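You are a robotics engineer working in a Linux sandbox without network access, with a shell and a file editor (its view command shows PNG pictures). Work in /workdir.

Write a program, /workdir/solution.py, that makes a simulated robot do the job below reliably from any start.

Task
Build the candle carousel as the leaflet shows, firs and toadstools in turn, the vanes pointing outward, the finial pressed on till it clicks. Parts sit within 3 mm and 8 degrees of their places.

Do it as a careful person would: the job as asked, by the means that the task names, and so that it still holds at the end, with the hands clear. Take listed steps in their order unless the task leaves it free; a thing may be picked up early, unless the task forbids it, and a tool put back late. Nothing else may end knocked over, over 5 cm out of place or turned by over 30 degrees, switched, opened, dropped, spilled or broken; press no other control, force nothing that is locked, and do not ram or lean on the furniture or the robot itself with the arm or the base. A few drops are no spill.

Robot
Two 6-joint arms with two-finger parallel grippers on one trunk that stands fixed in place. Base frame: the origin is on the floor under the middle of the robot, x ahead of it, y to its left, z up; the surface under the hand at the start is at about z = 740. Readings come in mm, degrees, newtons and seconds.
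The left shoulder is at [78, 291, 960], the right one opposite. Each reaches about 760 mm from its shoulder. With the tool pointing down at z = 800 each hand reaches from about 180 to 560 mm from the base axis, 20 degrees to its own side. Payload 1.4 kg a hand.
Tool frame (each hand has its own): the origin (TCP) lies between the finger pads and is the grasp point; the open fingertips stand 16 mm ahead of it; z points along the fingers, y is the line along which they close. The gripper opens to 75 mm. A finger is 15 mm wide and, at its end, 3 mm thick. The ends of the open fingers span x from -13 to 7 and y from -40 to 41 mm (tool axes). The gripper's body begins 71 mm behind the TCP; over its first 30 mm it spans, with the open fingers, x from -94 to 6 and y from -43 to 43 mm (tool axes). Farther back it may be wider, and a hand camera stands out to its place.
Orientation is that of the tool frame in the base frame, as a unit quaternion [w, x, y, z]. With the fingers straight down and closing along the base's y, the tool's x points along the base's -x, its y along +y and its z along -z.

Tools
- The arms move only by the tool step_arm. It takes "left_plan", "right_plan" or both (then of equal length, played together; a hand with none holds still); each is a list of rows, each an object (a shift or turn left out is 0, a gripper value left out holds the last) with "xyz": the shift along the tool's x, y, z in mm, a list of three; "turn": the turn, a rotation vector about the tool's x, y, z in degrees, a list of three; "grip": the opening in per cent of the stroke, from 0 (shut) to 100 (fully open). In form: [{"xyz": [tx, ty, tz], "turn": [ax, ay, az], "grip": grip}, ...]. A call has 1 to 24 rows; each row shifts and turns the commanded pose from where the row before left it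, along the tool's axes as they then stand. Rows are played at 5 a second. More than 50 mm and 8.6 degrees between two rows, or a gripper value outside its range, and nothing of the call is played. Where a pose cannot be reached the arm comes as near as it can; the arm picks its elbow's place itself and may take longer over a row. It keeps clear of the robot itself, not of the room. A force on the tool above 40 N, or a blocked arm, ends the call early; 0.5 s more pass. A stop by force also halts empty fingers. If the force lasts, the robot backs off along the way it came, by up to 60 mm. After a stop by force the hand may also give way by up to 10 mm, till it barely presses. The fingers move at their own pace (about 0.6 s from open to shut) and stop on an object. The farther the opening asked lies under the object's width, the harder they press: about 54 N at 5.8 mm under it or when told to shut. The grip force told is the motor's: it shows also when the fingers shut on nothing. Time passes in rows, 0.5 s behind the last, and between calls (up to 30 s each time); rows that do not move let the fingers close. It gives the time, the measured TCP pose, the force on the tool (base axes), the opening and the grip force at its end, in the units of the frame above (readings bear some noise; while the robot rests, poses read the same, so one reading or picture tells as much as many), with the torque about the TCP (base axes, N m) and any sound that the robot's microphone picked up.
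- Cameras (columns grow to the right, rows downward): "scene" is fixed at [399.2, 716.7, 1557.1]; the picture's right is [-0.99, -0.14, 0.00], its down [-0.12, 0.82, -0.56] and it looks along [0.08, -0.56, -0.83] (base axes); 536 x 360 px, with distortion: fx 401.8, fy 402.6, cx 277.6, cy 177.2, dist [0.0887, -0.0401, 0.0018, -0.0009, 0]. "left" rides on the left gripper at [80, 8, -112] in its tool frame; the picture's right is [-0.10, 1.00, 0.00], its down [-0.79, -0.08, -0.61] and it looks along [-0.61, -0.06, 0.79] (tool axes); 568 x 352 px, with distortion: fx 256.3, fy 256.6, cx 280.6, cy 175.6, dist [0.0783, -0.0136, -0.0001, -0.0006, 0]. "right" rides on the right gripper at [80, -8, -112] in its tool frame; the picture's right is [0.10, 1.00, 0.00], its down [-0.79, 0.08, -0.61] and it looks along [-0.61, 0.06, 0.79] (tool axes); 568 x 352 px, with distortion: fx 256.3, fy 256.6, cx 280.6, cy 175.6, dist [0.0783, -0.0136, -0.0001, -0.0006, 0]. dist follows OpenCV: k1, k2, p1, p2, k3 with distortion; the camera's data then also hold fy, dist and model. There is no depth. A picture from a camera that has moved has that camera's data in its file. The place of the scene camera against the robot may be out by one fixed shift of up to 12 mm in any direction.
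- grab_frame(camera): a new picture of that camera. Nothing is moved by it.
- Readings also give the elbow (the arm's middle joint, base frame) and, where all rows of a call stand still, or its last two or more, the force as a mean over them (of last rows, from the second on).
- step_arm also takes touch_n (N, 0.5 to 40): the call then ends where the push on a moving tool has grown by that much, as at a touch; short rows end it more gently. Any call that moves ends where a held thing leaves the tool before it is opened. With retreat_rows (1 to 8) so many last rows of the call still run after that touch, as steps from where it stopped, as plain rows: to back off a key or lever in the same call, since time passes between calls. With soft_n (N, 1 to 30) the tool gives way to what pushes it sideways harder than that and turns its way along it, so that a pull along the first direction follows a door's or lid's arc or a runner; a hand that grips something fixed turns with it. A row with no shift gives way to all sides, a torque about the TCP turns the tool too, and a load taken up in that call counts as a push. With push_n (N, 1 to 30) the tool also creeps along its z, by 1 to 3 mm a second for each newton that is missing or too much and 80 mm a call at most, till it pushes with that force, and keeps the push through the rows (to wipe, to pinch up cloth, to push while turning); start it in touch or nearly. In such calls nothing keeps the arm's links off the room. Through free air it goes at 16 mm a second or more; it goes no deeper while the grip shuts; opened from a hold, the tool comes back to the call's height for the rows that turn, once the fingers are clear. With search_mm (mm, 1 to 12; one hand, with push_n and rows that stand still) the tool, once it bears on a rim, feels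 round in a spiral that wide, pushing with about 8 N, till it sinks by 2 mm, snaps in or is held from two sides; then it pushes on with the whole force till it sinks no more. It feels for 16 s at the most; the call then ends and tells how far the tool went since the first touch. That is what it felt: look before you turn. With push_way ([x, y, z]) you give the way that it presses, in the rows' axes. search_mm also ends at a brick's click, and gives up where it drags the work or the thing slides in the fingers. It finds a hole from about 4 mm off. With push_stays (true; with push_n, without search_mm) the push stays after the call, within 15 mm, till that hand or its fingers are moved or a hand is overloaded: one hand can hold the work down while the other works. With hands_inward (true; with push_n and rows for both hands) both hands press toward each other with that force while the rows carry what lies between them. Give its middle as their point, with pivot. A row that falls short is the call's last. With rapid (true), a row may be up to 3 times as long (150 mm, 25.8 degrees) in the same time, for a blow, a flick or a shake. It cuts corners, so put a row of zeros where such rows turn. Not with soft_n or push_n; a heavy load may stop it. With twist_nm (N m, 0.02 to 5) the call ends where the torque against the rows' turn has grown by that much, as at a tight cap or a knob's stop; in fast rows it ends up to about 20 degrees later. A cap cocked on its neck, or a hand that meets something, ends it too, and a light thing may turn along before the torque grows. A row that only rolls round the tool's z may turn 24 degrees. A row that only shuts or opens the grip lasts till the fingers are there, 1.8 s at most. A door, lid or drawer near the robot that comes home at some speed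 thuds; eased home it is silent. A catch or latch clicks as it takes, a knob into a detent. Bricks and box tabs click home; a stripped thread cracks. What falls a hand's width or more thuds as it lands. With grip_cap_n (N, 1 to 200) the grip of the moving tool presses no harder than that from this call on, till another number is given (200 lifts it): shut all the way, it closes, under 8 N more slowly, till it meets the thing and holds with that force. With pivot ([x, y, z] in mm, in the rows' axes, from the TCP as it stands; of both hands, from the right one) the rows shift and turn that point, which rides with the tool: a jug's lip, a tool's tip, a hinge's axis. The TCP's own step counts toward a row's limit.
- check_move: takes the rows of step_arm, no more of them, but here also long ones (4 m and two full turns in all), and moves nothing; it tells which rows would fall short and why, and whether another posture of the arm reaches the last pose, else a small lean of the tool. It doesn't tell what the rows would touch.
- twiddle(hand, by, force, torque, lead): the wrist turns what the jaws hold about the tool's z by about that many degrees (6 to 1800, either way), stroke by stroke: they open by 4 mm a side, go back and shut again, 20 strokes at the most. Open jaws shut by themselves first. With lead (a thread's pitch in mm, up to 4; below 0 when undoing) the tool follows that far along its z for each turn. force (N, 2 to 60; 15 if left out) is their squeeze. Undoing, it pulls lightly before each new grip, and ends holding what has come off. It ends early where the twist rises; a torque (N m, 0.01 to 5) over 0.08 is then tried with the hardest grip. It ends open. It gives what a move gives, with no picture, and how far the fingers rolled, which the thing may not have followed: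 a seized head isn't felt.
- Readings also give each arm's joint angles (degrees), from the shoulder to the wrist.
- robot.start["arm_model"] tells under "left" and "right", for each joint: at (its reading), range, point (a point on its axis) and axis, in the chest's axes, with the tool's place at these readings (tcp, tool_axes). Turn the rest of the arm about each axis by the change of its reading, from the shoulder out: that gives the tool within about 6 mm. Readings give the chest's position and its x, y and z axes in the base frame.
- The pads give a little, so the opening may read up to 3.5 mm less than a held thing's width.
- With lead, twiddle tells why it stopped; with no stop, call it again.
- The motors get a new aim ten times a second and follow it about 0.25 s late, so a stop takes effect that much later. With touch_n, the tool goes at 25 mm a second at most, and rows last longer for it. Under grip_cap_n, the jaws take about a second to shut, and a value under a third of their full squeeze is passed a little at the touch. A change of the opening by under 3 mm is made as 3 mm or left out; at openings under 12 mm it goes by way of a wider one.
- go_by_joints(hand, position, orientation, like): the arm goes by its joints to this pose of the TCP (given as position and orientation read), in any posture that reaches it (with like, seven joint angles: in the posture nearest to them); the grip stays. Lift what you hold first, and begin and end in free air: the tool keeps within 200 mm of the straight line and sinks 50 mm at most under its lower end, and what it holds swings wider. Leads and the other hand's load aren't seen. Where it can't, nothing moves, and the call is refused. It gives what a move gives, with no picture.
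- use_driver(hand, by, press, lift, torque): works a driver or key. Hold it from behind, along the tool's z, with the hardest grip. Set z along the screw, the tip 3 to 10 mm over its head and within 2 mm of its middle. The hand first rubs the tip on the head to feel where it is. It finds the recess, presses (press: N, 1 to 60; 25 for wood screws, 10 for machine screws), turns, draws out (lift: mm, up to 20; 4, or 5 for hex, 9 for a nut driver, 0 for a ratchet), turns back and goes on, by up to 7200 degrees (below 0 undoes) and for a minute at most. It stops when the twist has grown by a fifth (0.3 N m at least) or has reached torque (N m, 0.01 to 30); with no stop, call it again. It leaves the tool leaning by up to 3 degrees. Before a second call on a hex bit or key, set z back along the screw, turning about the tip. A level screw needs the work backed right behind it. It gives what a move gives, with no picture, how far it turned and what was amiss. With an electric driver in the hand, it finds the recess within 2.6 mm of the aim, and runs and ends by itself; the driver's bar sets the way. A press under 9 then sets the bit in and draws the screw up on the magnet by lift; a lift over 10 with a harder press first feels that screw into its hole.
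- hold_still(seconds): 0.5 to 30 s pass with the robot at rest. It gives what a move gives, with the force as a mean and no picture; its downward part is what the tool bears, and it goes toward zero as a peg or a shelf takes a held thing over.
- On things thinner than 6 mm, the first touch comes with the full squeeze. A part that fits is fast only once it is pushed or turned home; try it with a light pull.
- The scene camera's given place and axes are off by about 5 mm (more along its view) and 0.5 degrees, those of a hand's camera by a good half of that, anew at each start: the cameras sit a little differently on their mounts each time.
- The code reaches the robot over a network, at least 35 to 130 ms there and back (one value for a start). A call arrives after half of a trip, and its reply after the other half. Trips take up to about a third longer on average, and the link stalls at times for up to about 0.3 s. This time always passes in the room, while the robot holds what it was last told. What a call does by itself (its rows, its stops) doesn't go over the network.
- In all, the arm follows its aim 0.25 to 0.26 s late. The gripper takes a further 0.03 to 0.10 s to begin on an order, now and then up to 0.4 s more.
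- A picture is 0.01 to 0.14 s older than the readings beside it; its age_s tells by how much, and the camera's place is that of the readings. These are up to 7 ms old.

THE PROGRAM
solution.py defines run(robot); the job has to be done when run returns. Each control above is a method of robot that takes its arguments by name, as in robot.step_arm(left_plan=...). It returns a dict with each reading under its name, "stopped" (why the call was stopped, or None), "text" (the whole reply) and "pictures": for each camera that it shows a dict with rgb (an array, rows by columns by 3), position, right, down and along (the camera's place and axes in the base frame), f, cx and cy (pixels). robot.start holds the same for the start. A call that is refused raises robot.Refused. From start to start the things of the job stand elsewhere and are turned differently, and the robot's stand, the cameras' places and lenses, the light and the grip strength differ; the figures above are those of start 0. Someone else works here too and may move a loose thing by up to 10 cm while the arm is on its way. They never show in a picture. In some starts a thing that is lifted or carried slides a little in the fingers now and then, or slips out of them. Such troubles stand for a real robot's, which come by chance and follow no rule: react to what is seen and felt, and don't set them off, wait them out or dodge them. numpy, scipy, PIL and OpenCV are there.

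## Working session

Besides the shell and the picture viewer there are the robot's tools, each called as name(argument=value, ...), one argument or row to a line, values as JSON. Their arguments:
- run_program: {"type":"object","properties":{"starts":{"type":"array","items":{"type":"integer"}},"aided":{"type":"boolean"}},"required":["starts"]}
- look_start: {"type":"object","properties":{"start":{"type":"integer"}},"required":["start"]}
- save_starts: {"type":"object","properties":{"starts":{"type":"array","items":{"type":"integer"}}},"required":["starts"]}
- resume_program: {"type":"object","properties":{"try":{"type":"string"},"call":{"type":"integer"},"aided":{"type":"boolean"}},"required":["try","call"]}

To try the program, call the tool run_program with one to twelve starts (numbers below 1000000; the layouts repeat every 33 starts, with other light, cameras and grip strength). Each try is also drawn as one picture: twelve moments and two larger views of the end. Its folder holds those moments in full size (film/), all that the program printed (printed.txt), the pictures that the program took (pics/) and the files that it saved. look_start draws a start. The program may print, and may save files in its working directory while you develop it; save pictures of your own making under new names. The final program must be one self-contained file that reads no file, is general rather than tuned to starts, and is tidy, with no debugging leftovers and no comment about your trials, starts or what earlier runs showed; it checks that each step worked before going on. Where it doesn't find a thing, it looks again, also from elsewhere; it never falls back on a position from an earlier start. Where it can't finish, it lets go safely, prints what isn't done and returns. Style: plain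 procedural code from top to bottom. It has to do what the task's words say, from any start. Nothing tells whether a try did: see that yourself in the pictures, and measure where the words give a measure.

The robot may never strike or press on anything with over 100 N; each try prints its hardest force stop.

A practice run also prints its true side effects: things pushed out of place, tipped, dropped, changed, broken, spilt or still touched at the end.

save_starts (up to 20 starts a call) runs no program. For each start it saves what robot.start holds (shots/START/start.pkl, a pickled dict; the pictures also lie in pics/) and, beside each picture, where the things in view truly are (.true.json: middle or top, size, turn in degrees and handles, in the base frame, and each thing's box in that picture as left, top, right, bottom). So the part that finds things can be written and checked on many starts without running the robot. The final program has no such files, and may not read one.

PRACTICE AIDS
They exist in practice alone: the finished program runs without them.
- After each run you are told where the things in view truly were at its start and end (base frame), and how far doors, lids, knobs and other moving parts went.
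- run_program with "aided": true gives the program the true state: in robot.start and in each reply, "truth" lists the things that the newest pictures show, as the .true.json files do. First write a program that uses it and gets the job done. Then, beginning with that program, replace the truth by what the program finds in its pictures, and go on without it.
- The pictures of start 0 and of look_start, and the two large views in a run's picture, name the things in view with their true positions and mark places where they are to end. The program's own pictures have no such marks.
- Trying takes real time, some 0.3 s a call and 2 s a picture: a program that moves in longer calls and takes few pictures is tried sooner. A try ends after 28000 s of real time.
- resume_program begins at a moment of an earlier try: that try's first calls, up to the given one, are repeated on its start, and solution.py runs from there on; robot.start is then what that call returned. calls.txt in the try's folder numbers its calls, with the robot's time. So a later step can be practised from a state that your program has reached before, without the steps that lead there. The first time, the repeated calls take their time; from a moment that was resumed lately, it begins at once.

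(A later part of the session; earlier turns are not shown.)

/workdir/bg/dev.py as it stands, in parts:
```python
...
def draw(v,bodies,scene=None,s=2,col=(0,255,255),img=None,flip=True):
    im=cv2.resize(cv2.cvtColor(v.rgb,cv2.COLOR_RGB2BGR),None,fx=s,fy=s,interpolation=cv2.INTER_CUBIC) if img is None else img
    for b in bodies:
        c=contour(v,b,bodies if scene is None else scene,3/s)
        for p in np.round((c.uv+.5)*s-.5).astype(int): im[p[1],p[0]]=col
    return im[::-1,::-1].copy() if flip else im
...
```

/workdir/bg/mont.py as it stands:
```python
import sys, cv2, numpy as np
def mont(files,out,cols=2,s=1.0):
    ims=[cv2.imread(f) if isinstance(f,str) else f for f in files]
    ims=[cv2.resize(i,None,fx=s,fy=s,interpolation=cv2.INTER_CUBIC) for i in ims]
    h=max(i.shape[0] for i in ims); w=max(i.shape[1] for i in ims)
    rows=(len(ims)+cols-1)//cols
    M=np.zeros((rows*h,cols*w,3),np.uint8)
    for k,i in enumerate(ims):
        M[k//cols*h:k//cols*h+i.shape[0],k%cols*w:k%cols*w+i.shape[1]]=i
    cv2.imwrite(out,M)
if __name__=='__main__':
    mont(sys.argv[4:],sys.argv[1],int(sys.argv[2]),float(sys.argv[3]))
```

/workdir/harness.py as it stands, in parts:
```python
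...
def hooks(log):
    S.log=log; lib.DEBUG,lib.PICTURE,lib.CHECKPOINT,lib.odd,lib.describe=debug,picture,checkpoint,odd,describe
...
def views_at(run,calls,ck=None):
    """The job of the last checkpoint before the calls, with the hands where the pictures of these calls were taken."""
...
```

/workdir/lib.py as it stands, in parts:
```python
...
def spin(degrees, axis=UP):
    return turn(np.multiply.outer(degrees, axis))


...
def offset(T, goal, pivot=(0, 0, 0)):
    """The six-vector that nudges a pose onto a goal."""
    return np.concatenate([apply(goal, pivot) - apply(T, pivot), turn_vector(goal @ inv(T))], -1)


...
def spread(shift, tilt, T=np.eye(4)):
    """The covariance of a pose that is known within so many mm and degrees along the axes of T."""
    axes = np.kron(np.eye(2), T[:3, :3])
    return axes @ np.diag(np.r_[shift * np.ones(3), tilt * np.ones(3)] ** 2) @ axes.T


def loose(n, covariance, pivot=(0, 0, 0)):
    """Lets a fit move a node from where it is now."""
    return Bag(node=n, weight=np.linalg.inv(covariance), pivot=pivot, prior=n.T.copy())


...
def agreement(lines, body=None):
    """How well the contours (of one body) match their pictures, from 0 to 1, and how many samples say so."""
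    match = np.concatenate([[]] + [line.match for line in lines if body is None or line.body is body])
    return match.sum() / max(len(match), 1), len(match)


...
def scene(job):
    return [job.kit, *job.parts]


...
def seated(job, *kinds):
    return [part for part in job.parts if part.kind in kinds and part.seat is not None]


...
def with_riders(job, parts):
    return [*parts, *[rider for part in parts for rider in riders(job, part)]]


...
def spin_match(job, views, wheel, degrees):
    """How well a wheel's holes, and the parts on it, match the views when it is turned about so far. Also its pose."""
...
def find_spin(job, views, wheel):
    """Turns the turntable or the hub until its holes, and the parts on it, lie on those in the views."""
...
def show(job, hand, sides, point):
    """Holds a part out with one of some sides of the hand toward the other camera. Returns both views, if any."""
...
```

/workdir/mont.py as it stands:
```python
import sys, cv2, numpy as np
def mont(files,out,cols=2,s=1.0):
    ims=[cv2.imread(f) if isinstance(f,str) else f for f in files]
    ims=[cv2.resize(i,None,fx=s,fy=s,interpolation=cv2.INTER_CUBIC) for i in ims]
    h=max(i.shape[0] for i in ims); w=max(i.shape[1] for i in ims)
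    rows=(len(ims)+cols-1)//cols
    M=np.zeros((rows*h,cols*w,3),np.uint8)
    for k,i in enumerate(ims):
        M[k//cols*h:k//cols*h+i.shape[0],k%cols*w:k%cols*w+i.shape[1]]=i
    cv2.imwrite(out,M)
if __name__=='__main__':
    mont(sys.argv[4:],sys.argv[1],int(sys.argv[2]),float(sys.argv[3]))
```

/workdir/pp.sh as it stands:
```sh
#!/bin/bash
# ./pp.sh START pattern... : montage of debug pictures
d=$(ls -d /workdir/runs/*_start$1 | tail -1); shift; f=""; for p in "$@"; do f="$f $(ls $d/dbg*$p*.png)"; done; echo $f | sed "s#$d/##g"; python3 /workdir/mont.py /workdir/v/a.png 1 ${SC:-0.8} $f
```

```bash
cd /workdir; cat src/i_track.py
```

```text
# ---------------------------------------------------------------- following the parts with the cameras
# Each kind has seats on the kit or on a carrier. The depth is how far a part goes down from its first touch.

def seats_on(carrier, poses, depth):
    return Bag(carrier=carrier, poses=poses, depth=depth)


FIGURE_SEATS = seats_on('turntable', frame(ring(33, 4, 26.3)), 7.5)
SEATS = dict(turntable=seats_on(None, [at(0, 0, 7.8)], 21.8), fir=FIGURE_SEATS, toadstool=FIGURE_SEATS,
             pillar=seats_on(None, [T @ at(0, 0, 4.7) for T in PILLAR_HOLES], 13),
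             candle=seats_on(None, frame(CUPS + BASE_TOP * UP), 12),
             beam=seats_on(None, [at(0, 0, 112.4) @ spin(90)], 45.4),
             hub=seats_on(None, [at(0, 0, 137.8)], 20),
             vane=seats_on('hub', spin(np.arange(0, 360, 60)) @ at(28, 0, 10.6), 11.4),
             finial=seats_on('hub', [at(0, 0, 39.8)], 8.2))
GUIDES = dict(fir=['turntable'], toadstool=['turntable'], beam=['turntable', 'pillar'], hub=['turntable'],
              vane=['hub'], finial=['hub'])
WHEELS = dict(turntable=90, hub=60)
SEEN = 0.42
EMPTY, SQUEEZE = 0.45, 1.2


def seated(job, *kinds):
    return [part for part in job.parts if part.kind in kinds and part.seat is not None]


def lying(job, *kinds):
    return [part for part in job.parts if part.kind in kinds and part.seat is None and part.parent is None]


def free_seats(job, kind):
    """The empty seats for a kind. Firs and toadstools take theirs in turn."""
    row = SEATS[kind]
    taken = {part.seat.number: part.kind for part in seated(job, *SEATS) if SEATS[part.kind] is row}
    carrier = seated(job, row.carrier)[0] if row.carrier else None
    return [node(T, carrier, depth=row.depth, number=k) for k, T in enumerate(row.poses) if k not in taken
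            and (row is not FIGURE_SEATS or all((j - k) % 2 == (name != kind) for j, name in taken.items()))]


def next_seats(job, kind):
    """The seats to fill next. The far candles go first, since the near ones would stand in their way."""
    seats = free_seats(job, kind)
    return [seat for seat in seats if kind == 'candle' and seat.T[0, 3] > 0] or seats


def swaying(part):
    """Lets a fit move a seated part as far as it has play on its seat."""
    if part.kind in WHEELS:
        return loose(part, spread(1, (2, 2, 8)))
    unknown = loose(part, spread(0.5, (2, 2, 4)), SEATS[part.kind].depth * UP * (part.kind != 'beam'))
    unknown.prior = part.seat.T
    return unknown


def with_riders(job, parts):
    return [*parts, *[rider for part in parts for rider in riders(job, part)]]


def fit_together(job, views, parts, unknowns=(), widths=(4, 2, 1.2)):
    """Fits the cameras, the seated parts and the parts that the unknowns free to the views. Returns the contours."""
    bodies = [*parts, *[unknown.node for unknown in unknowns]]
    lines = fit([(view, body) for view in views for body in (*bodies, *view.marks)],
                [*[loose(view.tool, view.doubt) for view in views], *map(swaying, parts), *unknowns], scene(job), widths)[0]
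    for view in views:
        if view.tool is view.hand.tool:
            view.hand.fix = inv(modelled_pose(view.hand, view.hand.q, view.hand.errors)) @ view.tool.T
    return lines


def spin_match(job, views, wheel, degrees):
    """How well a wheel's holes, and the parts on it, match the views when it is turned about so far. Also its pose."""
    bodies = [body for body in with_riders(job, [wheel]) if body.kind != 'finial']
    poses, wheel.T = [body.T for body in bodies], wheel.T @ spin(degrees)
    free = [loose(wheel, spread(0.5, (1, 1, 3))), *map(swaying, bodies[1:])] if bodies[1:] else []
    lines = fit([(view, body) for view in views for body in bodies], free, scene(job), (3, 2) if free else (2,))[0]
    matches = [np.concatenate([[]] + [line.match[(line.left == DARK) | (body is not wheel)]
                                      for line in lines if line.body is body]) for body in bodies]
    result = np.mean([(match.sum() + 3) / (len(match) + 10) for match in matches]), wheel.T
    for body, pose in zip(bodies, poses):
        body.T = pose
    return result


def find_spin(job, views, wheel):
    """Turns the turntable or the hub until its holes, and the parts on it, lie on those in the views."""
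    carried = [rider for rider in riders(job, wheel) if rider.kind != 'finial']
    turns = np.arange(-WHEELS[wheel.kind] / 2, WHEELS[wheel.kind] / 2, 3)
    results = [spin_match(job, views, wheel, 0)]
    if carried and results[0][0] > 0.5:
        turns = []
    elif carried:
        for view in views:
            view.covered = mask_of(view, view.blockers + [hand.held for hand in job.hands if hand.held])
        turns = np.arange(-180, 180, 1.5)
        scores = sum(rate(views, part.shape, wheel.T @ spin(turns) @ part.T, 60) for part in carried)
        peaks = scores == np.max([np.roll(scores, k) for k in range(-8, 9)], 0)
        turns = turns[peaks][np.argsort(-scores[peaks])[:4]]
    results += [spin_match(job, views, wheel, degrees) for degrees in turns]
    turns = np.r_[0, turns]
    best = np.argmax([match for match, _ in results] - 0.05 * ramp(abs(turns), 0, 20))
    DEBUG('spin', wheel.kind, turns[best], str(np.sort([r[0] for r in results])[-4:].round(2)), round(results[0][0], 2), quiet=not best and results[0][0] > .5)  #DEV
    if results[best][0] > 0.33:
        wheel.T = results[best][1]


def follow_wheels(job, views, parts):
    for wheel in parts:
        if wheel.kind in WHEELS:
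            find_spin(job, views, wheel)


def find_seated(job, views):
    """Finds the parts that were given up for lost but sit on a seat."""
    for kind, row in SEATS.items():
        for seat in free_seats(job, kind) if row.carrier is None or seated(job, row.carrier) else []:
            part = new_part(kind, world(seat))
            near = views_of(job, views, apply(part.T, MARKS[kind].point), 6) if missing(job, kind) else []
            if len(near) > 1 and refine(job, part, near, spread(1, 2), (3, 1.5)) > SURE:
                part.T, part.parent, part.seat = inv(world(seat) @ inv(seat.T)) @ part.T, seat.parent, seat
                if is_home(part):
                    job.parts.append(part)
                    follow_wheels(job, near[:3], [part])


def in_hand(part, shift, degrees):
    """Lets a fit move a held part, mostly as it can slide and turn between the pads."""
    doubt = spread(shift * np.array([1, 0.5, 1]), degrees * np.array([0.6, 1, 0.6]), world(part.parent))
    return loose(part, doubt, apply(inv(part.T), (0, 0, 0)))


def straightened(part, width):
    """The poses that a held part would have if the fingers had turned it straight, to about a width."""
    spots = part.T @ np.array([pinch[0] for pinch in PINCHES[part.kind]])
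    fitting = np.array([abs(pinch[1] - width) < 2.5 for pinch in PINCHES[part.kind]])
    spots = spots[angle(spots[:, :3, 1], Y) < (np.where(fitting, 115, 0) if fitting.any() else 55)]
    turns = at(0, 0, 8) @ tilt(spots[:, :3, 1], Y) @ at(0, 0, -8)
    return frame(-Y * (turns @ spots)[:, :3, 3]) @ turns @ part.T


def misfit(hand):
    return width_error(hand.held.shape, hand.held.T, hand.gap + SQUEEZE)


def find_held(job, hand, views):
    """Looks for a held part round where it should be, as it may have slid. Returns how well it then matches."""
    part, poses = hand.held, [hand.held.T]
    for view in views:
        view.covered = mask_of(view, view.blockers)
    searches = [([part.T], (7, 1, 7, 6, 14, 6))]
    if part.kind == 'vane':
        searches += [(straightened(part, hand.gap + SQUEEZE), (size, 0.5, size, 2, 3 * size, 2)) for size in (4, 9)]
    for guesses, spreads in searches:
        if len(guesses):
            steps = RANDOM.normal(size=(5000, 6)) * spreads * np.repeat([1, part.kind != 'finial'], 3)
            trials = world(hand.tool) @ frame(steps[:, :3]) @ turn(steps[:, 3:]) @ RANDOM.choice(guesses, len(steps))
            poses += [inv(world(hand.tool)) @ pose for pose in narrowed(views, part.kind, trials, 4, False)]
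    results = []
    for part.T in poses:
        match, count = agreement(fit([(view, part) for view in views], [in_hand(part, 3, 5)], scene(job))[0])
        merit = (match * count + 12) / (count + 40) - 0.2 * ramp(misfit(hand), 3, 10) - 0.05 * bool(results)
        results.append(Bag(merit=merit, match=match, T=part.T))
    best = max(results, key=lambda result: result.merit)
    part.T = best.T
    DEBUG('find_held', [round(r.merit, 2) for r in results], round(best.match, 2), round(misfit(hand)), offset(poses[0], part.T, apply(inv(poses[0]), (0, 0, 0))))  #DEV
    return best.match


def check_hold(job, hand, views, guides=(), doubt=(1.5, 3)):
    """Fits the held part, and the seated ones that it goes on, to the views. Gives it up if it isn't there."""
    part, before = hand.held, hand.held.T
    lines = fit_together(job, views, with_riders(job, guides), [in_hand(part, *doubt)])
    match, count = agreement(lines, part)
    DEBUG('hold', part.kind, [round(agreement([l for l in lines if l.view is v], part)[0], 2) for v in views], count, hand.gap, round(misfit(hand)), offset(before, part.T, apply(inv(before), (0, 0, 0))), quiet=doubt[0] < 1 and match > .6)  #DEV
    worst = min([line.match.mean() for line in lines if line.body is part and len(line.match) > 20], default=1)
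    if hand.gap > EMPTY and (worst < 0.45 or abs(hand.gap + SQUEEZE - hand.width) > 2 or misfit(hand) > 8):
        part.T = before
        match, hand.width = find_held(job, hand, views), hand.gap + SQUEEZE
    if hand.gap < EMPTY:
        PICTURE('lost', views, apply(world(hand.tool), (0, 0, 0)), [part])  #DEV
        forget(job, part)
        raise Setback(f'the {part.kind} is not in the {hand.name} hand')
    return (match if count > 20 else 0.7) - 0.2 * (part.kind == 'vane' and misfit(hand) > 8)


def both_views(job):
    return [look(job, hand) for hand in job.hands]


def watch(job, hand, target, descent, anew):
    """Brings a hand's camera to where it sees a target across the other camera's line of sight, and looks.

    It looks along the holder's line of closing if it can, leaves the holder room to come down and, when it looks
    anew, does so from another side.
    """
    holder = other(job, hand)
    poses, tool = view_poses(hand, target, 190, 340), tool_pose(holder)
    theirs, ours = (unit(target - apply(tool_pose(h), h.mount[:3, 3])) for h in (holder, hand))
    cost = (60 * abs(poses.ways @ theirs) - 15 * abs(poses.ways @ tool[:3, 1]) + 0.2 * poses.distance + 20 * poses.across
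            + 0.5 * abs(angle(poses.ways, -UP) - 60) + 25 * poses.base_hidden + strain(hand, poses.q)
            + 60 * anew * ramp(-angle(poses.ways, ours), -45, -15))
    points = target + np.r_[ring(5, 4, -5), ring(5, 4, 15)]
    view = go_and_look(job, hand, poses, cost, points, [holder.held], (0, descent / 2, descent))
    if view is None and job.setbacks < 3 and not anew:
        raise Setback(f'the {hand.name} camera cannot see the place of the {holder.held.kind}')
    return view or look(job, hand)


def notice_moves(job, view):
    """Forgets the loose parts that aren't where a view should plainly show them."""
    for part in lying(job, *SHAPES):
        if norm(apply(part.T, part.shape.middle) - eye(view)) < 380:
            trial = new_part(part.kind, part.T)
            others = [body for body in scene(job) if body is not part]
            match, count = agreement(fit([(view, trial)], [loose(trial, spread(1.5, 2))], [*others, trial], (3, 1.5))[0])
            if count > 30 and match < 0.45:  #DEV
                DEBUG('weak', part.kind, round(match, 2), count)  #DEV
            if count > 30 and match < 0.25:
                PICTURE('moved', [view], apply(part.T, part.shape.middle), [part])  #DEV
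                forget(job, part)


def step_across(view, image, poses, radius, count):
    """By how much an image rises outward across the circles round the z axes of poses."""
    uv = pixels(view, apply(poses, ring(radius, count)))
    normal = unit((np.roll(uv, -1, 1) - np.roll(uv, 1, 1))[..., ::-1] * (1, -1))
    normal *= 1.2 * np.sign((normal * (uv - uv.mean(1, keepdims=True))).sum(-1, keepdims=True))
    return sample(image, uv + normal) - sample(image, uv - normal)


def see_hole(view, finial):
    """Turns the finial's pose to its hole if a view shows that: a dark spot in an even, golden flat with a rim."""
    centre, ways = apply(world(finial), BALL * UP), unit(RANDOM.normal(size=(24000, 3)))
    ways = ways[angle(ways, eye(view) - centre) < 72]
    ways = ways[in_sight(eye(view), centre + BALL * ways, view.blockers)]
    r, g, b = cv2.split(np.log(view.image + 4))
    light, gold = np.log(view.image[..., :2].mean(2) + 12), ramp(g - b, 0.15, 0.45) * ramp(r - b, 0.3, 0.7)

    def scores(poses):
        spot = np.sort(np.tanh(step_across(view, light, poses, 2.75, 14) / 0.2))[:, :10].mean(1)
        rim = np.sort(np.tanh(abs(step_across(view, light, poses, 6.7, 20)) / 0.15))[:, :16].mean(1)
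        flat = np.sort(sample(light, pixels(view, apply(poses, ring(4.8, 14)))))
        golden = np.sort(sample(gold, pixels(view, apply(poses, np.r_[ring(5.2, 14), ring(2.5, 6)]))))[:, :8].mean(1)
        return (spot + 0.5 * rim + golden - 0.6 * np.minimum(flat[:, -2] - flat[:, 1], 1)
                - 0.01 * norm(apply(poses, BALL * UP) - centre) ** 2
                - 0.5 * ramp(angle(-poses[:, :3, 2], eye(view) - centre), 55, 85))

    if len(ways) < 100:
        return False
    poses = (frame(centre + 0.9 * RANDOM.normal(size=ways.shape)) @ tilt(-world(finial)[:3, 2], ways)
             @ frame(R=world(finial)[:3, :3]) @ at(0, 0, -BALL))
    for size in (1, 0.5):
        steps = size * RANDOM.normal(size=(50, 40, 6)) * (0.5, 0.5, 0.5, 3, 3, 3)
        poses = nudged(poses[np.argsort(-scores(poses))[:40]], steps).reshape(-1, 4, 4)
    best = poses[scores(poses).argmax()]
    DEBUG('hole', scores(best[None])[0].round(2), angle(best[:3, 2], world(finial)[:3, 2]).round(), angle(-best[:3, 2], eye(view) - centre).round(), angle(-best[:3, 2], UP).round())  #DEV
    if scores(best[None])[0] < 1.85:
        return False
    set_world(finial, best)
    finial.hole_seen = True
    return True


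def meet_views(job, hand, views):
    """Fits a held part to views in the free air, where each arm's place is found from the other one's fingers."""
    for view in views:
        view.doubt = view.doubt + spread(3, 0.4) * (view.hand is not hand)
        view.marks = view.blockers[3:5]
        for finger in view.marks:
            finger.doubt = 1.2
    fit_together(job, views, [], [in_hand(hand.held, 0.5, 1)], (12, 8, 5, 3))
    return check_hold(job, hand, views)


def show(job, hand, sides, point):
    """Holds a part out with one of some sides of the hand toward the other camera. Returns both views, if any."""
    viewer, q = other(job, hand), joints_for(hand, hand.meetings)
    toward = unit((-0.2, viewer.side, 0.6))
    costs = np.min([angle(hand.meetings[:, :3, :3] @ side, toward) for side in sides], 0) + 2 * strain(hand, q)
    rest(job, viewer)
    visit(job, hand, q[np.argsort(costs)[:200]])
    centre, way = apply(world(hand.held), point), max(sides @ world(hand.tool)[:3, :3].T, key=toward.dot)
    view = look_from(job, viewer, hand.held, centre, way)
    return [] if view is None else [look(job, hand), view]


def study_hold(job, hand):
    """Finds how a part sits in a hand by showing it to the other camera. Returns how well it then matches."""
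    part = hand.held
    views = show(job, hand, unit([(0, 1, 0.25), (0, -1, 0.25)]), part.shape.middle) or [look(job, hand)]
    meet_views(job, hand, views)
    find_held(job, hand, views)
    part.studied, match = True, check_hold(job, hand, views)
    PICTURE('study', views, apply(world(part), part.shape.middle), [part, *views[-1].marks], 70)  #DEV
    return match


def study_finial(job, finial):
    """Looks at the loose finial from above and from its sides: if it has rolled, its hole shows."""
    centre, views = apply(finial.T, BALL * UP), []
    hand = min(job.hands, key=lambda hand: norm(hand.origin[:3, 3] - centre))
    rest(job, other(job, hand))
    finial.studied = True
    for way in unit([UP, *ring(1.1, 4, 1, 45)]):
        view = look_from(job, hand, finial, centre, way)
        if view is not None:
            views.append(view)
            refine(job, finial, views, spread(1.5, 0.01), (4, 2.5, 1.5))
            seen = see_hole(view, finial)
            PICTURE('lying', [view], centre, [finial], 20)  #DEV
            if seen:
                refine(job, finial, views, spread(1, 5), (2, 1.2))
                return


def find_hole(job, hand):
    """Shows the held finial to the other camera from several sides until its hole is seen.

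    A hole that was seen before is taken on trust, unless it should plainly show and doesn't.
    """
    finial, views = hand.held, [look(job, hand)]
    sides = unit([-finial.T[:3, 2], (0, 0, 1), (1, 0, 0.3), (-1, 0, 0.3), (0, 1, 0.8), (0, -1, 0.8)])
    trusted, finial.hole_seen, finial.studied = finial.hole_seen, see_hole(views[0], finial), True
    for k, side in enumerate(sides):
        if not (finial.hole_seen or k and (trusted or angle(side, sides[0]) < 30)):
            views = show(job, hand, side[None], BALL * UP)
            if views:
                meet_views(job, hand, views)
                finial.hole_seen = see_hole(views[1], finial) or see_hole(views[0], finial)
                flat, origin = world(finial), eye(views[1])
                trusted &= (angle(-flat[:3, 2], origin - flat[:3, 3]) > 35
                            or not in_sight(origin, apply(flat, ring(6, 6)), views[1].blockers).all())
                PICTURE('hole', views, apply(world(finial), BALL * UP), [finial], 20)  #DEV
    if finial.hole_seen:
        fit_together(job, views, [], [loose(finial, spread(1.5, 5), BALL * UP)], (3, 2, 1.2))
    finial.hole_seen |= trusted
```

```bash
cd /workdir; SC=0.9 ./pp.sh 172 0977_over 1026_review 1065_over; tail -8 runs/030_start172/printed.txt; ls runs/030_start172 | grep -v -E "^(ck|sb|dbg)"; ls runs/030_start172/film
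```

```text
dbg0977_over.png dbg1026_review.png dbg1065_over.png
Setback: there is no way to turn the hub
Setback: there is no way to turn the hub
Setback: there is no way to turn the hub
Setback: there is no way to turn the hub
Setback: there is no way to turn the hub
Setback: there is no way to turn the hub
Setback: there is no way to turn the hub
Not done: these parts are not in their places: {'vane': 2, 'finial': 1}
calls.txt
film
film.png
log.txt
pics
printed.txt
solution.py
texts.txt
00_0s.png
01_46s.png
02_94s.png
03_181s.png
04_310s.png
05_487s.png
06_755s.png
07_1000s.png
08_1232s.png
09_1444s.png
10_1784s.png
11_2106s.png
```

View /workdir/v/a.png

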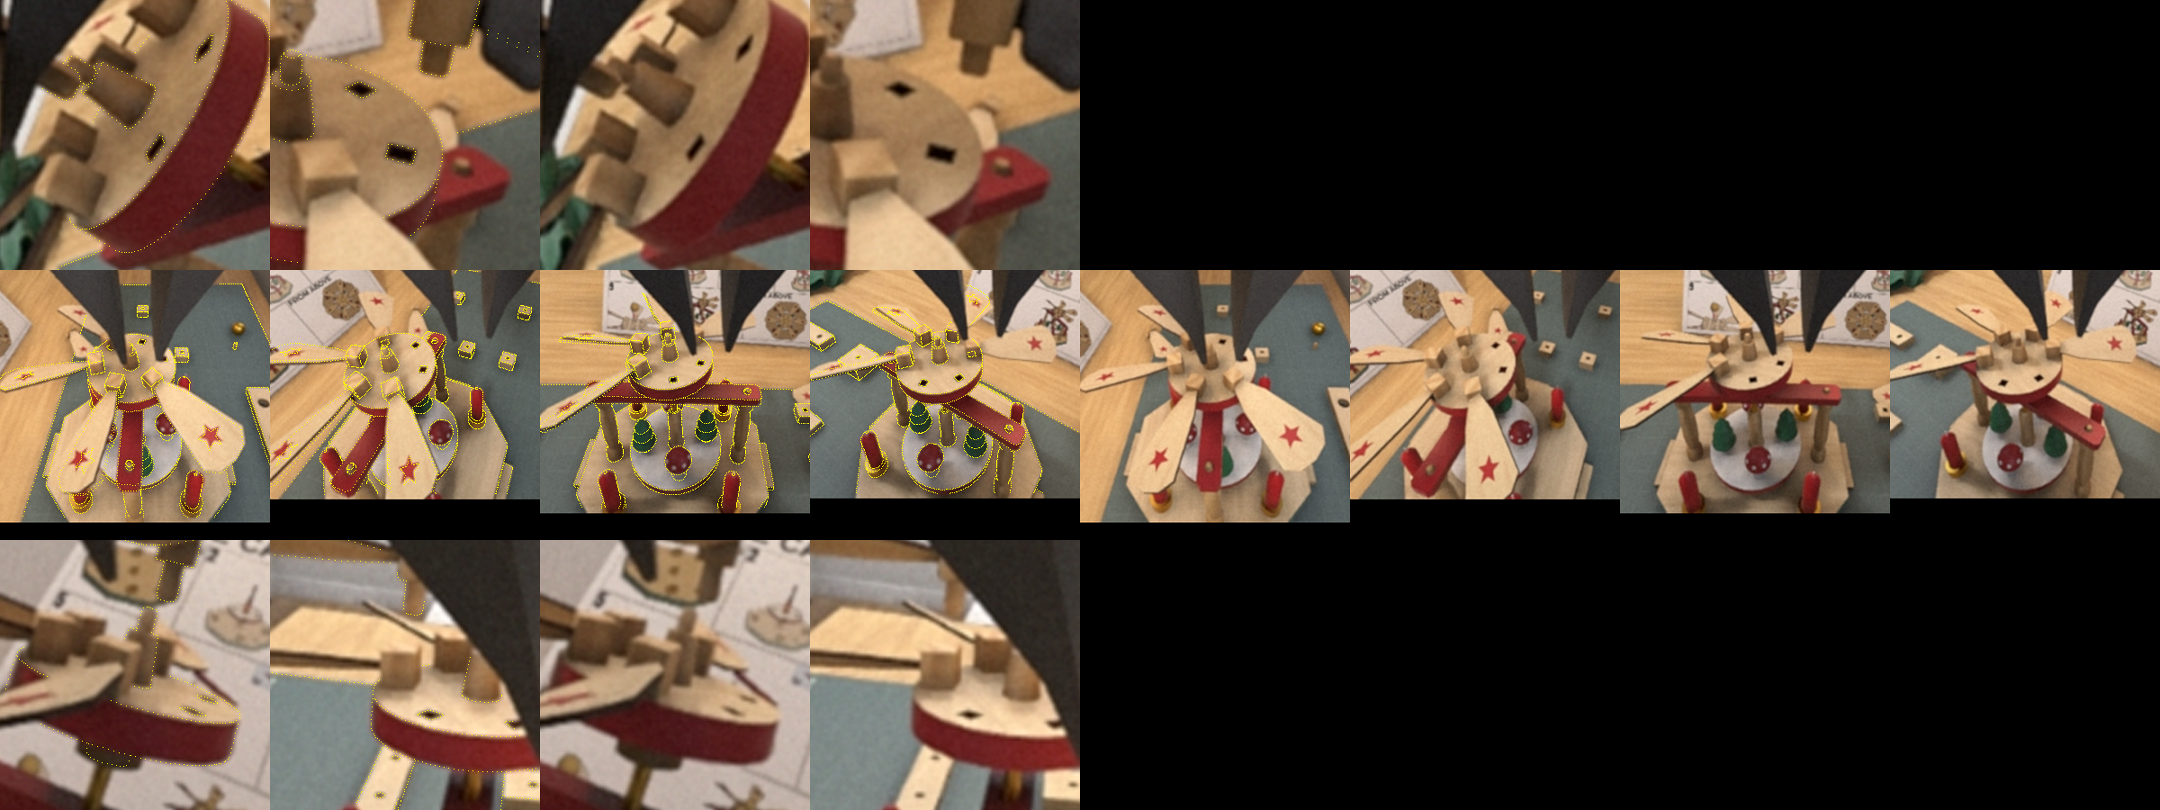

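```bash
cd /workdir; cat dev.py; d=runs/030_start172; awk '$2>=1004 && $2<=1012 || $1>=1004 && $1<=1012' $d/log.txt | cut -c1-200; grep -E "^10(0[5-9]|1[0-2]|6[0-6]) " $d/calls.txt | cut -c1-100
```

```text
"""Development helpers: recording, replaying, drawing."""
import pickle,glob,os,time,sys,json
import lib
from lib import *
from mont import mont
np.set_printoptions(precision=2,suppress=True,linewidth=170)
class Rec:
    """Wraps a robot (or replays a record first) and logs all calls."""
    def __init__(s,robot=None,replay=None,upto=None,out='rec.pkl'):
        s.robot=robot; s.log=[]; s.old=[]; s.t=0
        if replay:
            R=load(replay); s.start=R[0]; s.old=R[1:][:upto]
        else: s.start=robot.start
        s.f=open(out,'wb') if robot else None
        if s.f: pickle.dump(s.start,s.f)
        s.Refused=robot.Refused if robot else type('Refused',(Exception,),{})
    def __getattr__(s,name):
        def call(**kw):
            n=len(s.log)
            if n<len(s.old):
                nm,k,r=s.old[n]
                if nm!=name: raise EOFError(f'replay diverged at {n}: {nm} vs {name}')
            elif s.robot is None: raise EOFError('end of record')
            else:
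                t=time.time()
                try: r=getattr(s.robot,name)(**kw)
                except s.Refused as e: r=('refused',str(e))
                s.t+=time.time()-t
            s.log.append((name,kw,r))
            if s.f: pickle.dump(s.log[-1],s.f); s.f.flush()
            if isinstance(r,tuple): raise s.Refused(r[1])
            return r
        return call
def rundir(x):
    if isinstance(x,str) and os.path.isdir(x): return x
    D=sorted(glob.glob('/workdir/runs/*_start*'),key=lambda s:int(os.path.basename(s).split('_')[0]))
    return D[x] if x<0 else [d for d in D if int(os.path.basename(d).split('_')[0])==x][0]
def load(x=-1):
    R=[]
    with open(rundir(x)+'/rec.pkl','rb') as f:
        while True:
            try: R.append(pickle.load(f))
            except (EOFError,pickle.UnpicklingError): return R
def draw(v,bodies,scene=None,s=2,col=(0,255,255),img=None,flip=True):
    im=cv2.resize(cv2.cvtColor(v.rgb,cv2.COLOR_RGB2BGR),None,fx=s,fy=s,interpolation=cv2.INTER_CUBIC) if img is None else img
    for b in bodies:
        c=contour(v,b,bodies if scene is None else scene,3/s)
        for p in np.round((c.uv+.5)*s-.5).astype(int): im[p[1],p[0]]=col
    return im[::-1,::-1].copy() if flip else im
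def crop(v,p,r=40,size=300,bodies=(),scene=None,gain=1):
    s=size/(2*r); c=pixels(v,np.array(p,float))
    M=np.array([[-s,0,size/2+s*c[0]],[0,-s,size/2+s*c[1]]])
    im=cv2.warpAffine(cv2.cvtColor(v.rgb,cv2.COLOR_RGB2BGR),M,(size,size),flags=cv2.INTER_CUBIC); im=np.uint8(np.clip(im*float(gain),0,255))
    for b in bodies:
        for q in np.round(np.c_[contour(v,b,bodies if scene is None else scene,1).uv,np.ones(len(contour(v,b,bodies if scene is None else scene,1).uv))]@M.T).astype(int):
            if (q>=0).all() and (q<size).all(): im[q[1],q[0]]=(0,255,255)
    return im
def show(ims,cols=3,s=1,out='/workdir/v/a.png'): mont(ims,out,cols,s)
def replay_survey(x):
    R=Rec(replay=rundir(x)); job=new_job(R); V=[]
    for name,kw,r in R.old:
        if name=='step_arm': record(job,r)
        elif name=='grab_frame':
            job.robot=Bag(grab_frame=lambda camera:r); v=look(job,job.hands[kw['camera']=='right']); v.truth=r.get('truth'); V.append(v)
    return job,V
KINDS={'spindle turntable':'turntable','fir figure':'fir','toadstool figure':'toadstool','turned pillar':'pillar','top beam':'beam','small candle':'candle','fan hub':'hub','fan vane':'vane','glitter finial':'finial'}
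def kit_true(truth):
    c=sorted([t['centre'] for t in truth if t['name']=='small candle'],key=lambda c:c[1]); c=np.array(c); d=c[-1]-c[0]
    return frame((*c.mean(0)[:2],749))@spin(np.degrees(np.arctan2(-d[0],d[1])))@at(163.3,0)
def truth_parts(truth,K=None):
    K=kit_true(truth) if K is None else K; P=[]
    for t in truth:
        k=KINDS[t['name']]; sh=SHAPES[k]
        P.append(node(inv(K)@frame(t['centre'])@spin(t['yaw'])@frame(-sh.middle),shape=sh,kind=k,steady=False,tilt=t['tilt'],views=[]))
    return P
def layout_truth(s):
    T={}
    for c in ['scene','left','right']:
        for t in json.load(open(f'/workdir/shots/{s%33}/pics/000_{c}.true.json'))['things']: T[(t['name'],tuple(t['centre']))]=t
    return list(T.values())
def fake_job(s):
    st=pickle.load(open(f'/workdir/shots/{s}/start.pkl','rb')); job=new_job(Bag(start=st)); tr=layout_truth(s); K=kit_true(tr)
    job.parts=truth_parts(tr); job.stand.T=inv(K); job.leaflet=leaflet_on(block(200, (-380, 380), TABLE_Z), X)
    for h in job.hands: h.origin=inv(K)@h.foot; h.q=h.aim=REST*(h.side,1,1,1,1,1)
    return job
def describe(g): 
    z=g.T[:3,2]; return f'at{apply(g.T,(0,0,0))} w{g.width} tilt{angle(z,-UP):.0f}'
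def motions(x):
    """(hand, aims of the rows, reading before, reading after) of each step_arm call"""
    R=load(x); job=new_job(Bag(start=R[0])); aim={h.name:links(h.q)[-1] for h in job.hands}; out=[]
    for name,kw,r in R[1:]:
        if name!='step_arm' or isinstance(r,tuple): continue
        for h in job.hands:
            if h.name+'_plan' in kw:
                P=[aim[h.name]]
                for row in kw[h.name+'_plan']: P.append(P[-1]@frame(row.get('xyz',(0,0,0)))@turn(row.get('turn',(0,0,0))))
                aim[h.name]=P[-1]; q=h.q; record(job,r); out.append((h.name,solve_joints(np.array(P)),q,h.q))
    return out
def cache_survey(d):
    s=int(d.split('start')[-1]); job,V=replay_survey(d); job.robot=None
    for v in V: v.image=None; v.likeness=None
    pickle.dump((job,V),open(f'/workdir/ds/{s%33}.pkl','wb'))
def survey_of(s):
    job,V=pickle.load(open(f'/workdir/ds/{s%33}.pkl','rb')); job.kit.shape=KIT; job.leaflet=leaflet_on(block(170, (-380, 380), TABLE_Z), X)
    for v in V: v.image=cv2.GaussianBlur(v.rgb.astype(np.float32),(0,0),0.6); v.likeness=colour_maps(v)
    job.views=[v for v in V if v.found]; return job
. 1004 look right [((0.68), 967)] [-0.2 -0.1 0.1 -0.1 -0.1 -0.1]
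 1004 hold vane [(0.56), (0.66)] 290 1.0 0 [0.1 0.1 -0. -0. -0.1 -0.1]
 1004 entry [0.4 -1. 0.5] [-1.5 -1.8 1.2]
. 1006 look left [((0.6), 598)] [1.4 -0.3 0.7 0.1 0.4 -0. ]
. 1007 look right [((0.66), 923)] [-0.5 1.1 0.4 0.2 0.4 0.3]
 1007 hold vane [(0.56), (0.65)] 293 1.0 0 [-0.1 -0.1 0.4 0.1 -0. 0.1]
 1007 entry [2. 3.2 0.2] [0. 0. 0.4]
. 1009 look left [((0.58), 580)] [-2. 0.7 0.4 -0.1 -0.3 0.1]
. 1010 look right [((0.7), 922)] [-1. 0.5 -2. -0.3 -0.5 -0.1]
 1010 spin hub 54.0 [0.41 0.44 0.47 0.55] 0.44
. 1012 look right [((0.69), 808)] [-0.4 -0.2 0.3 0. -0. -0.1]
. 1012 lift 16.664131103789394 [-0.3 -1.2 10.3] [-0.4 -0.6 -0.9]
 1012 SETBACK the right hand cannot reach its goal
 1012 -- 1368s cpu219 481MB 17 seated
. 1012 route 0.25 False [-0.1 15. ] 1 1 1
1005 1955.4 s step_arm
1006 1955.5 s grab_frame
1007 1955.8 s grab_frame
1008 1957.2 s step_arm
1009 1957.3 s grab_frame
1010 1957.6 s grab_frame
1011 1960.4 s step_arm
1012 1960.5 s grab_frame
1060 2048.7 s grab_frame
1061 2052.1 s step_arm
1062 2057.6 s step_arm
1063 2058.4 s step_arm
1064 2058.5 s grab_frame
1065 2058.8 s grab_frame
1066 2059.7 s grab_frame
```

```bash
cd /workdir; cat src/c_vision.py
```

```text
# ---------------------------------------------------------------- matching shapes with pictures
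# A node is a pose relative to its parent (or to the kit), with or without a shape.

def node(T, parent=None, shape=None, **more):
    return Bag(T=np.array(T, float), parent=parent, shape=shape, **more)


def world(n):
    return n.T if n.parent is None else world(n.parent) @ n.T


def set_world(n, T):
    n.T = T if n.parent is None else inv(world(n.parent)) @ T


def lineage(n):
    return [] if n is None else [id(n)] + lineage(n.parent)


def project(view, points):
    """Pixels of points that are given in the camera's frame."""
    xy = np.clip(points[..., :2] / np.maximum(points[..., 2:], 1), -1.6, 1.6)
    x, y = xy[..., 0], xy[..., 1]
    k1, k2, p1, p2 = view.distortion[:4]
    r = np.minimum(x * x + y * y, 2.6)
    gain = 1 + k1 * r + k2 * r * r
    return np.stack([x * gain + 2 * p1 * x * y + p2 * (r + 2 * x * x),
                     y * gain + p1 * (r + 2 * y * y) + 2 * p2 * x * y], -1) * view.focal + view.centre


def pixels(view, points):
    return project(view, apply(inv(world(view.camera)), points))


def in_picture(view, uv, margin=4):
    return ((uv > margin) & (uv < view.size - 1 - margin)).all(-1)


def rays(view, uv):
    matrix = np.r_[np.c_[np.diag(view.focal), view.centre], [UP]]
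    xy = cv2.undistortPoints(np.array(uv, float).reshape(-1, 1, 2), matrix, view.distortion)[:, 0]
    return unit(np.c_[xy, np.ones(len(xy))]) @ world(view.camera)[:3, :3].T


def eye(view):
    return world(view.camera)[:3, 3]


def sample(image, uv):
    return cv2.remap(image, uv.astype(np.float32), None, cv2.INTER_LINEAR, borderMode=cv2.BORDER_REPLICATE)


def hidden(origin, points, body, grow):
    """Which of the points a body, grown by so much, hides from the origin."""
    back = inv(world(body))
    origin = apply(back, origin)
    ways = apply(back, points) - origin
    lengths, ways = norm(ways), unit(ways)
    middles, radii = body.shape.middles - origin, body.shape.radii + grow
    along = ways @ middles.T
    ray, solid = np.nonzero(((middles ** 2).sum(1) - along ** 2 < radii ** 2) & (along - radii < lengths[:, None]))
    planes = body.shape.planes[solid]
    slope = np.einsum('nfj,nj->nf', planes[..., :3], ways[ray])
    meet = (grow - planes[..., :3] @ origin - planes[..., 3]) / np.where(abs(slope) < 1e-9, 1e-9, slope)
    enter, leave = np.where(slope < 0, meet, 0).max(1), np.where(slope < 0, 1e9, meet).min(1)
    result = np.zeros(len(points), bool)
    result[ray[(enter > 0) & (enter < leave) & (enter < lengths[ray] - 0.2 - 4 * max(grow, 0))]] = True
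    return result


def in_sight(origin, points, bodies, own=None):
    seen = np.ones(len(points), bool)
    ways = unit(points - origin)
    for body in bodies:
        middle = apply(world(body), body.shape.middle) - origin
        near = seen & (middle @ middle - (ways @ middle) ** 2 < (body.shape.radius + 3) ** 2)
        if near.any():
            seen[near] = ~hidden(origin, points[near], body, -0.15 if body is own else getattr(body, 'doubt', 0.3))
    return seen


def contour(view, body, scene, spacing=2.0):
    """The visible edge samples of a body in a view, about so many pixels apart."""
    edges = body.shape.edges
    to_camera = inv(world(view.camera)) @ world(body)
    to_eye = unit(inv(to_camera)[:3, 3] - edges[:, :3])
    left, right = (to_eye * edges[:, 6:9]).sum(1), (to_eye * edges[:, 9:12]).sum(1)
    index = np.nonzero(((left > 0) != (right > 0)) | ((edges[:, 14] > 0) & (left > 0.12) & (right > 0.12)))[0]
    points = apply(to_camera, edges[index, :3])
    uv = project(view, points)
    tangent = 5 * (project(view, points + 0.2 * edges[index, 3:6] @ to_camera[:3, :3].T) - uv)
    usable = (points[:, 2] > 15) & in_picture(view, uv)
    run = np.cumsum(np.minimum(norm(tangent) * edges[index, 15] * usable, spacing)) / spacing
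    usable &= np.diff(np.floor(np.r_[0, run + 1e-6])) > 0
    usable[usable] = in_sight(eye(view), apply(world(body), edges[index[usable], :3]), [*view.blockers, *scene], body)
    index, tangent = index[usable], unit(tangent[usable])
    return Bag(view=view, body=body, index=index, points=edges[index, :3], uv=uv[usable],
               normal=np.c_[-tangent[:, 1], tangent[:, 0]],
               left=np.where(left[index] > 0, edges[index, 12], ANY).astype(int),
               right=np.where(right[index] > 0, edges[index, 13], ANY).astype(int))


def nearby_edges(line, reach):
    """The likeliest picture edges across each sample of a contour: offsets in pixels, and scores from 0 to 1."""
    view, normal = line.view, line.normal[:, None]
    steps = np.arange(-reach - 2, reach + 2.01, 0.5)
    across = line.uv[:, None] + normal * steps[:, None]
    colours = sum(sample(view.image, across + k * normal[..., ::-1] * (1, -1)) for k in (-1, 0, 1)) / 3
    change = colours[:, 5:-3] - colours[:, 3:-5]
    grey = change.mean(2)
    slope = np.sqrt(grey ** 2 + 3 * ((change - grey[..., None]) ** 2).sum(2))
    before, here, after = slope[:, :-2], slope[:, 1:-1], slope[:, 2:]
    contrast = here / (0.06 * colours[:, 5:-5].mean(2) + 3)
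    scores = np.where((here >= before) & (here > after), contrast ** 2 / (1 + contrast ** 2), 0)
    if view.likeness is not None:
        for material, side in ((line.left, -1), (line.right, 1)):
            u, v = np.clip(np.round(across[:, 5:-5] + side * 1.8 * normal).astype(int), 0, view.size - 1).T
            scores = scores * (0.3 + 0.7 / 255 * view.likeness[material, v, u].T)
    offsets = steps[5:-5] + 0.25 * (before - after) / np.minimum(before - 2 * here + after, -1e-6)
    best = np.argsort(-scores, axis=1)[:, :4]
    return np.take_along_axis(offsets, best, 1), np.take_along_axis(scores, best, 1)


def spread(shift, tilt, T=np.eye(4)):
    """The covariance of a pose that is known within so many mm and degrees along the axes of T."""
    axes = np.kron(np.eye(2), T[:3, :3])
    return axes @ np.diag(np.r_[shift * np.ones(3), tilt * np.ones(3)] ** 2) @ axes.T


def loose(n, covariance, pivot=(0, 0, 0)):
    """Lets a fit move a node from where it is now."""
    return Bag(node=n, weight=np.linalg.inv(covariance), pivot=pivot, prior=n.T.copy())


def fit(pairs, unknowns, scene, widths=(4, 2, 1.2), noise=1.5):
    """Moves the loose nodes until the edges of the (view, body) pairs lie on those of the pictures.

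    The widths say how many pixels off the edges may be in each round. Returns the contours, each with how well
    its samples match, and the weight matrix of the result.
    """
    slots = {id(u.node): slice(6 * k, 6 * k + 6) for k, u in enumerate(unknowns)}
    size = 6 * len(unknowns)
    for width in widths:
        lines = [contour(view, body, scene, 2 if width < 2.5 else 3) for view, body in pairs]
        lines = [line for line in lines if len(line.uv) > 2]
        for line in lines:
            line.offsets, line.scores = nearby_edges(line, int(np.ceil(2 * width + 1)))
        for sigma in width * np.array([1, 1, 0.8, 0.65]):
            weight, pull = np.zeros((size, size)), np.zeros(size)
            pivots = {id(u.node): apply(world(u.node), u.pivot) for u in unknowns}
            for u in unknowns:
                slot = slots[id(u.node)]
                weight[slot, slot] = u.weight
                pull[slot] = u.weight @ offset(world(u.node), world(node(u.prior, u.node.parent)), u.pivot)
            for line in lines:
                camera, places = world(line.view.camera), apply(world(line.body), line.points)
                seen = apply(inv(camera), places)
                misses = line.offsets - ((project(line.view, seen) - line.uv) * line.normal).sum(1)[:, None]
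                odds = line.scores * np.exp(-0.5 * (misses / sigma) ** 2)
                line.match = odds.max(1)
                odds /= odds.sum(1, keepdims=True) + 0.15
                line.trust = odds.sum(1) / (noise * max(1, 0.7 * sigma)) ** 2
                line.miss = (odds * misses).sum(1) / (odds.sum(1) + 1e-9)
                gain = line.normal * line.view.focal / seen[:, 2:]
                line.way = np.c_[gain, -(gain * seen[:, :2]).sum(1) / seen[:, 2]] @ camera[:3, :3].T
                line.slopes = np.zeros((len(places), size))
                moving = lineage(line.body)
                for key in (set(moving) ^ set(lineage(line.view.camera))) & set(slots):
                    slope = np.c_[line.way, np.radians(np.cross(places - pivots[key], line.way))]
                    line.slopes[:, slots[key]] = slope if key in moving else -slope
                weight += line.slopes.T * line.trust @ line.slopes
                pull += line.slopes.T * line.trust @ line.miss
            step = np.linalg.solve(weight, pull) if size else pull
            for u in sorted(unknowns, key=lambda u: -len(lineage(u.node))):
                set_world(u.node, nudged(world(u.node), step[slots[id(u.node)]], u.pivot))
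    return lines, weight


def agreement(lines, body=None):
    """How well the contours (of one body) match their pictures, from 0 to 1, and how many samples say so."""
    match = np.concatenate([[]] + [line.match for line in lines if body is None or line.body is body])
    return match.sum() / max(len(match), 1), len(match)
```

```bash
cd /workdir; cat > t.py <<'E'
from harness import *
hooks(sys.stdout)
for calls,ck in (([1009,1010],'ck0967.pkl'),([1064,1065],'ck1059.pkl')):
    job,V=views_at('runs/030_start172',calls,ck)
    hub=seated(job,'hub')[0]; B=with_riders(job,[hub])
    print(offset(np.eye(4),hub.T))
    ims=[draw(v,B,scene(job),1.5) for v in V]
    for d in (0,54,60,49.5):
        bodies=B; poses=[b.T for b in B]; hub.T=hub.T@spin(d)
        lines=fit([(v,b) for v in V for b in B],[loose(hub,spread(.5,(1,1,3))),*map(swaying,B[1:])],scene(job),(3,2))[0]
        print(d,[(round(agreement(lines,b)[0],2),agreement(lines,b)[1]) for b in B])
        for b,p in zip(B,poses): b.T=p
        print(spin_match(job,V,hub,d)[0])
    find_spin(job,V,hub)
    ims+=[draw(v,B,scene(job),1.5) for v in V]
    show(ims,2,1,f'/workdir/v/{"a" if calls[0]<1050 else "b"}.png')
E
export OMP_NUM_THREADS=1 OPENBLAS_NUM_THREADS=1; python3 t.py
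```

```text
. 0 look left [((0.57), 531), ((0.27), 1552)] [-2.3 0.3 1.2 0.1 -0.6 0.4]
. 0 look right [((0.7), 920)] [-1.1 0.8 -3.1 -0.1 -0.3 -0.1]
[  1.06   2.46 137.17  -3.75   1.49 -21.16]
0 [(np.float64(0.61), 313), (np.float64(0.27), 329), (np.float64(0.29), 88), (np.float64(0.3), 107), (np.float64(0.19), 247)]
0.23415397216005984
54 [(np.float64(0.6), 279), (np.float64(0.25), 95), (np.float64(0.33), 95), (np.float64(0.16), 240), (np.float64(0.32), 332)]
0.24996249904288353
60 [(np.float64(0.57), 250), (np.float64(0.2), 152), (np.float64(0.34), 105), (np.float64(0.19), 247), (np.float64(0.29), 329)]
0.23555680825927078
49.5 [(np.float64(0.66), 298), (np.float64(0.22), 110), (np.float64(0.27), 112), (np.float64(0.24), 230), (np.float64(0.3), 311)]
0.2613002264275578
 0 spin hub -27.0 [0.4 0.43 0.58 0.66] 0.23
. 0 look right [((0.74), 1067)] [2.5 -0. 0.5 -0. 0.1 -0.2]
. 0 look left [((0.77), 580)] [-1. -0.1 -0.1 0.1 0. -0.2]
[  1.23   2.1  137.25  -2.97   1.02  12.81]
0 [(np.float64(0.62), 320), (np.float64(0.59), 132), (np.float64(0.27), 89), (np.float64(0.47), 271), (np.float64(0.14), 286)]
0.3590091637625631
54 [(np.float64(0.73), 273), (np.float64(0.57), 122), (np.float64(0.65), 267), (np.float64(0.41), 317), (np.float64(0.67), 150)]
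0.5460338918973184
60 [(np.float64(0.69), 236), (np.float64(0.38), 110), (np.float64(0.55), 272), (np.float64(0.34), 325), (np.float64(0.56), 124)]
0.4260086874070724
49.5 [(np.float64(0.76), 281), (np.float64(0.61), 129), (np.float64(0.69), 255), (np.float64(0.59), 273), (np.float64(0.7), 150)]
0.6191811658064805
 0 spin hub 49.5 [0.37 0.49 0.49 0.62] 0.36
```

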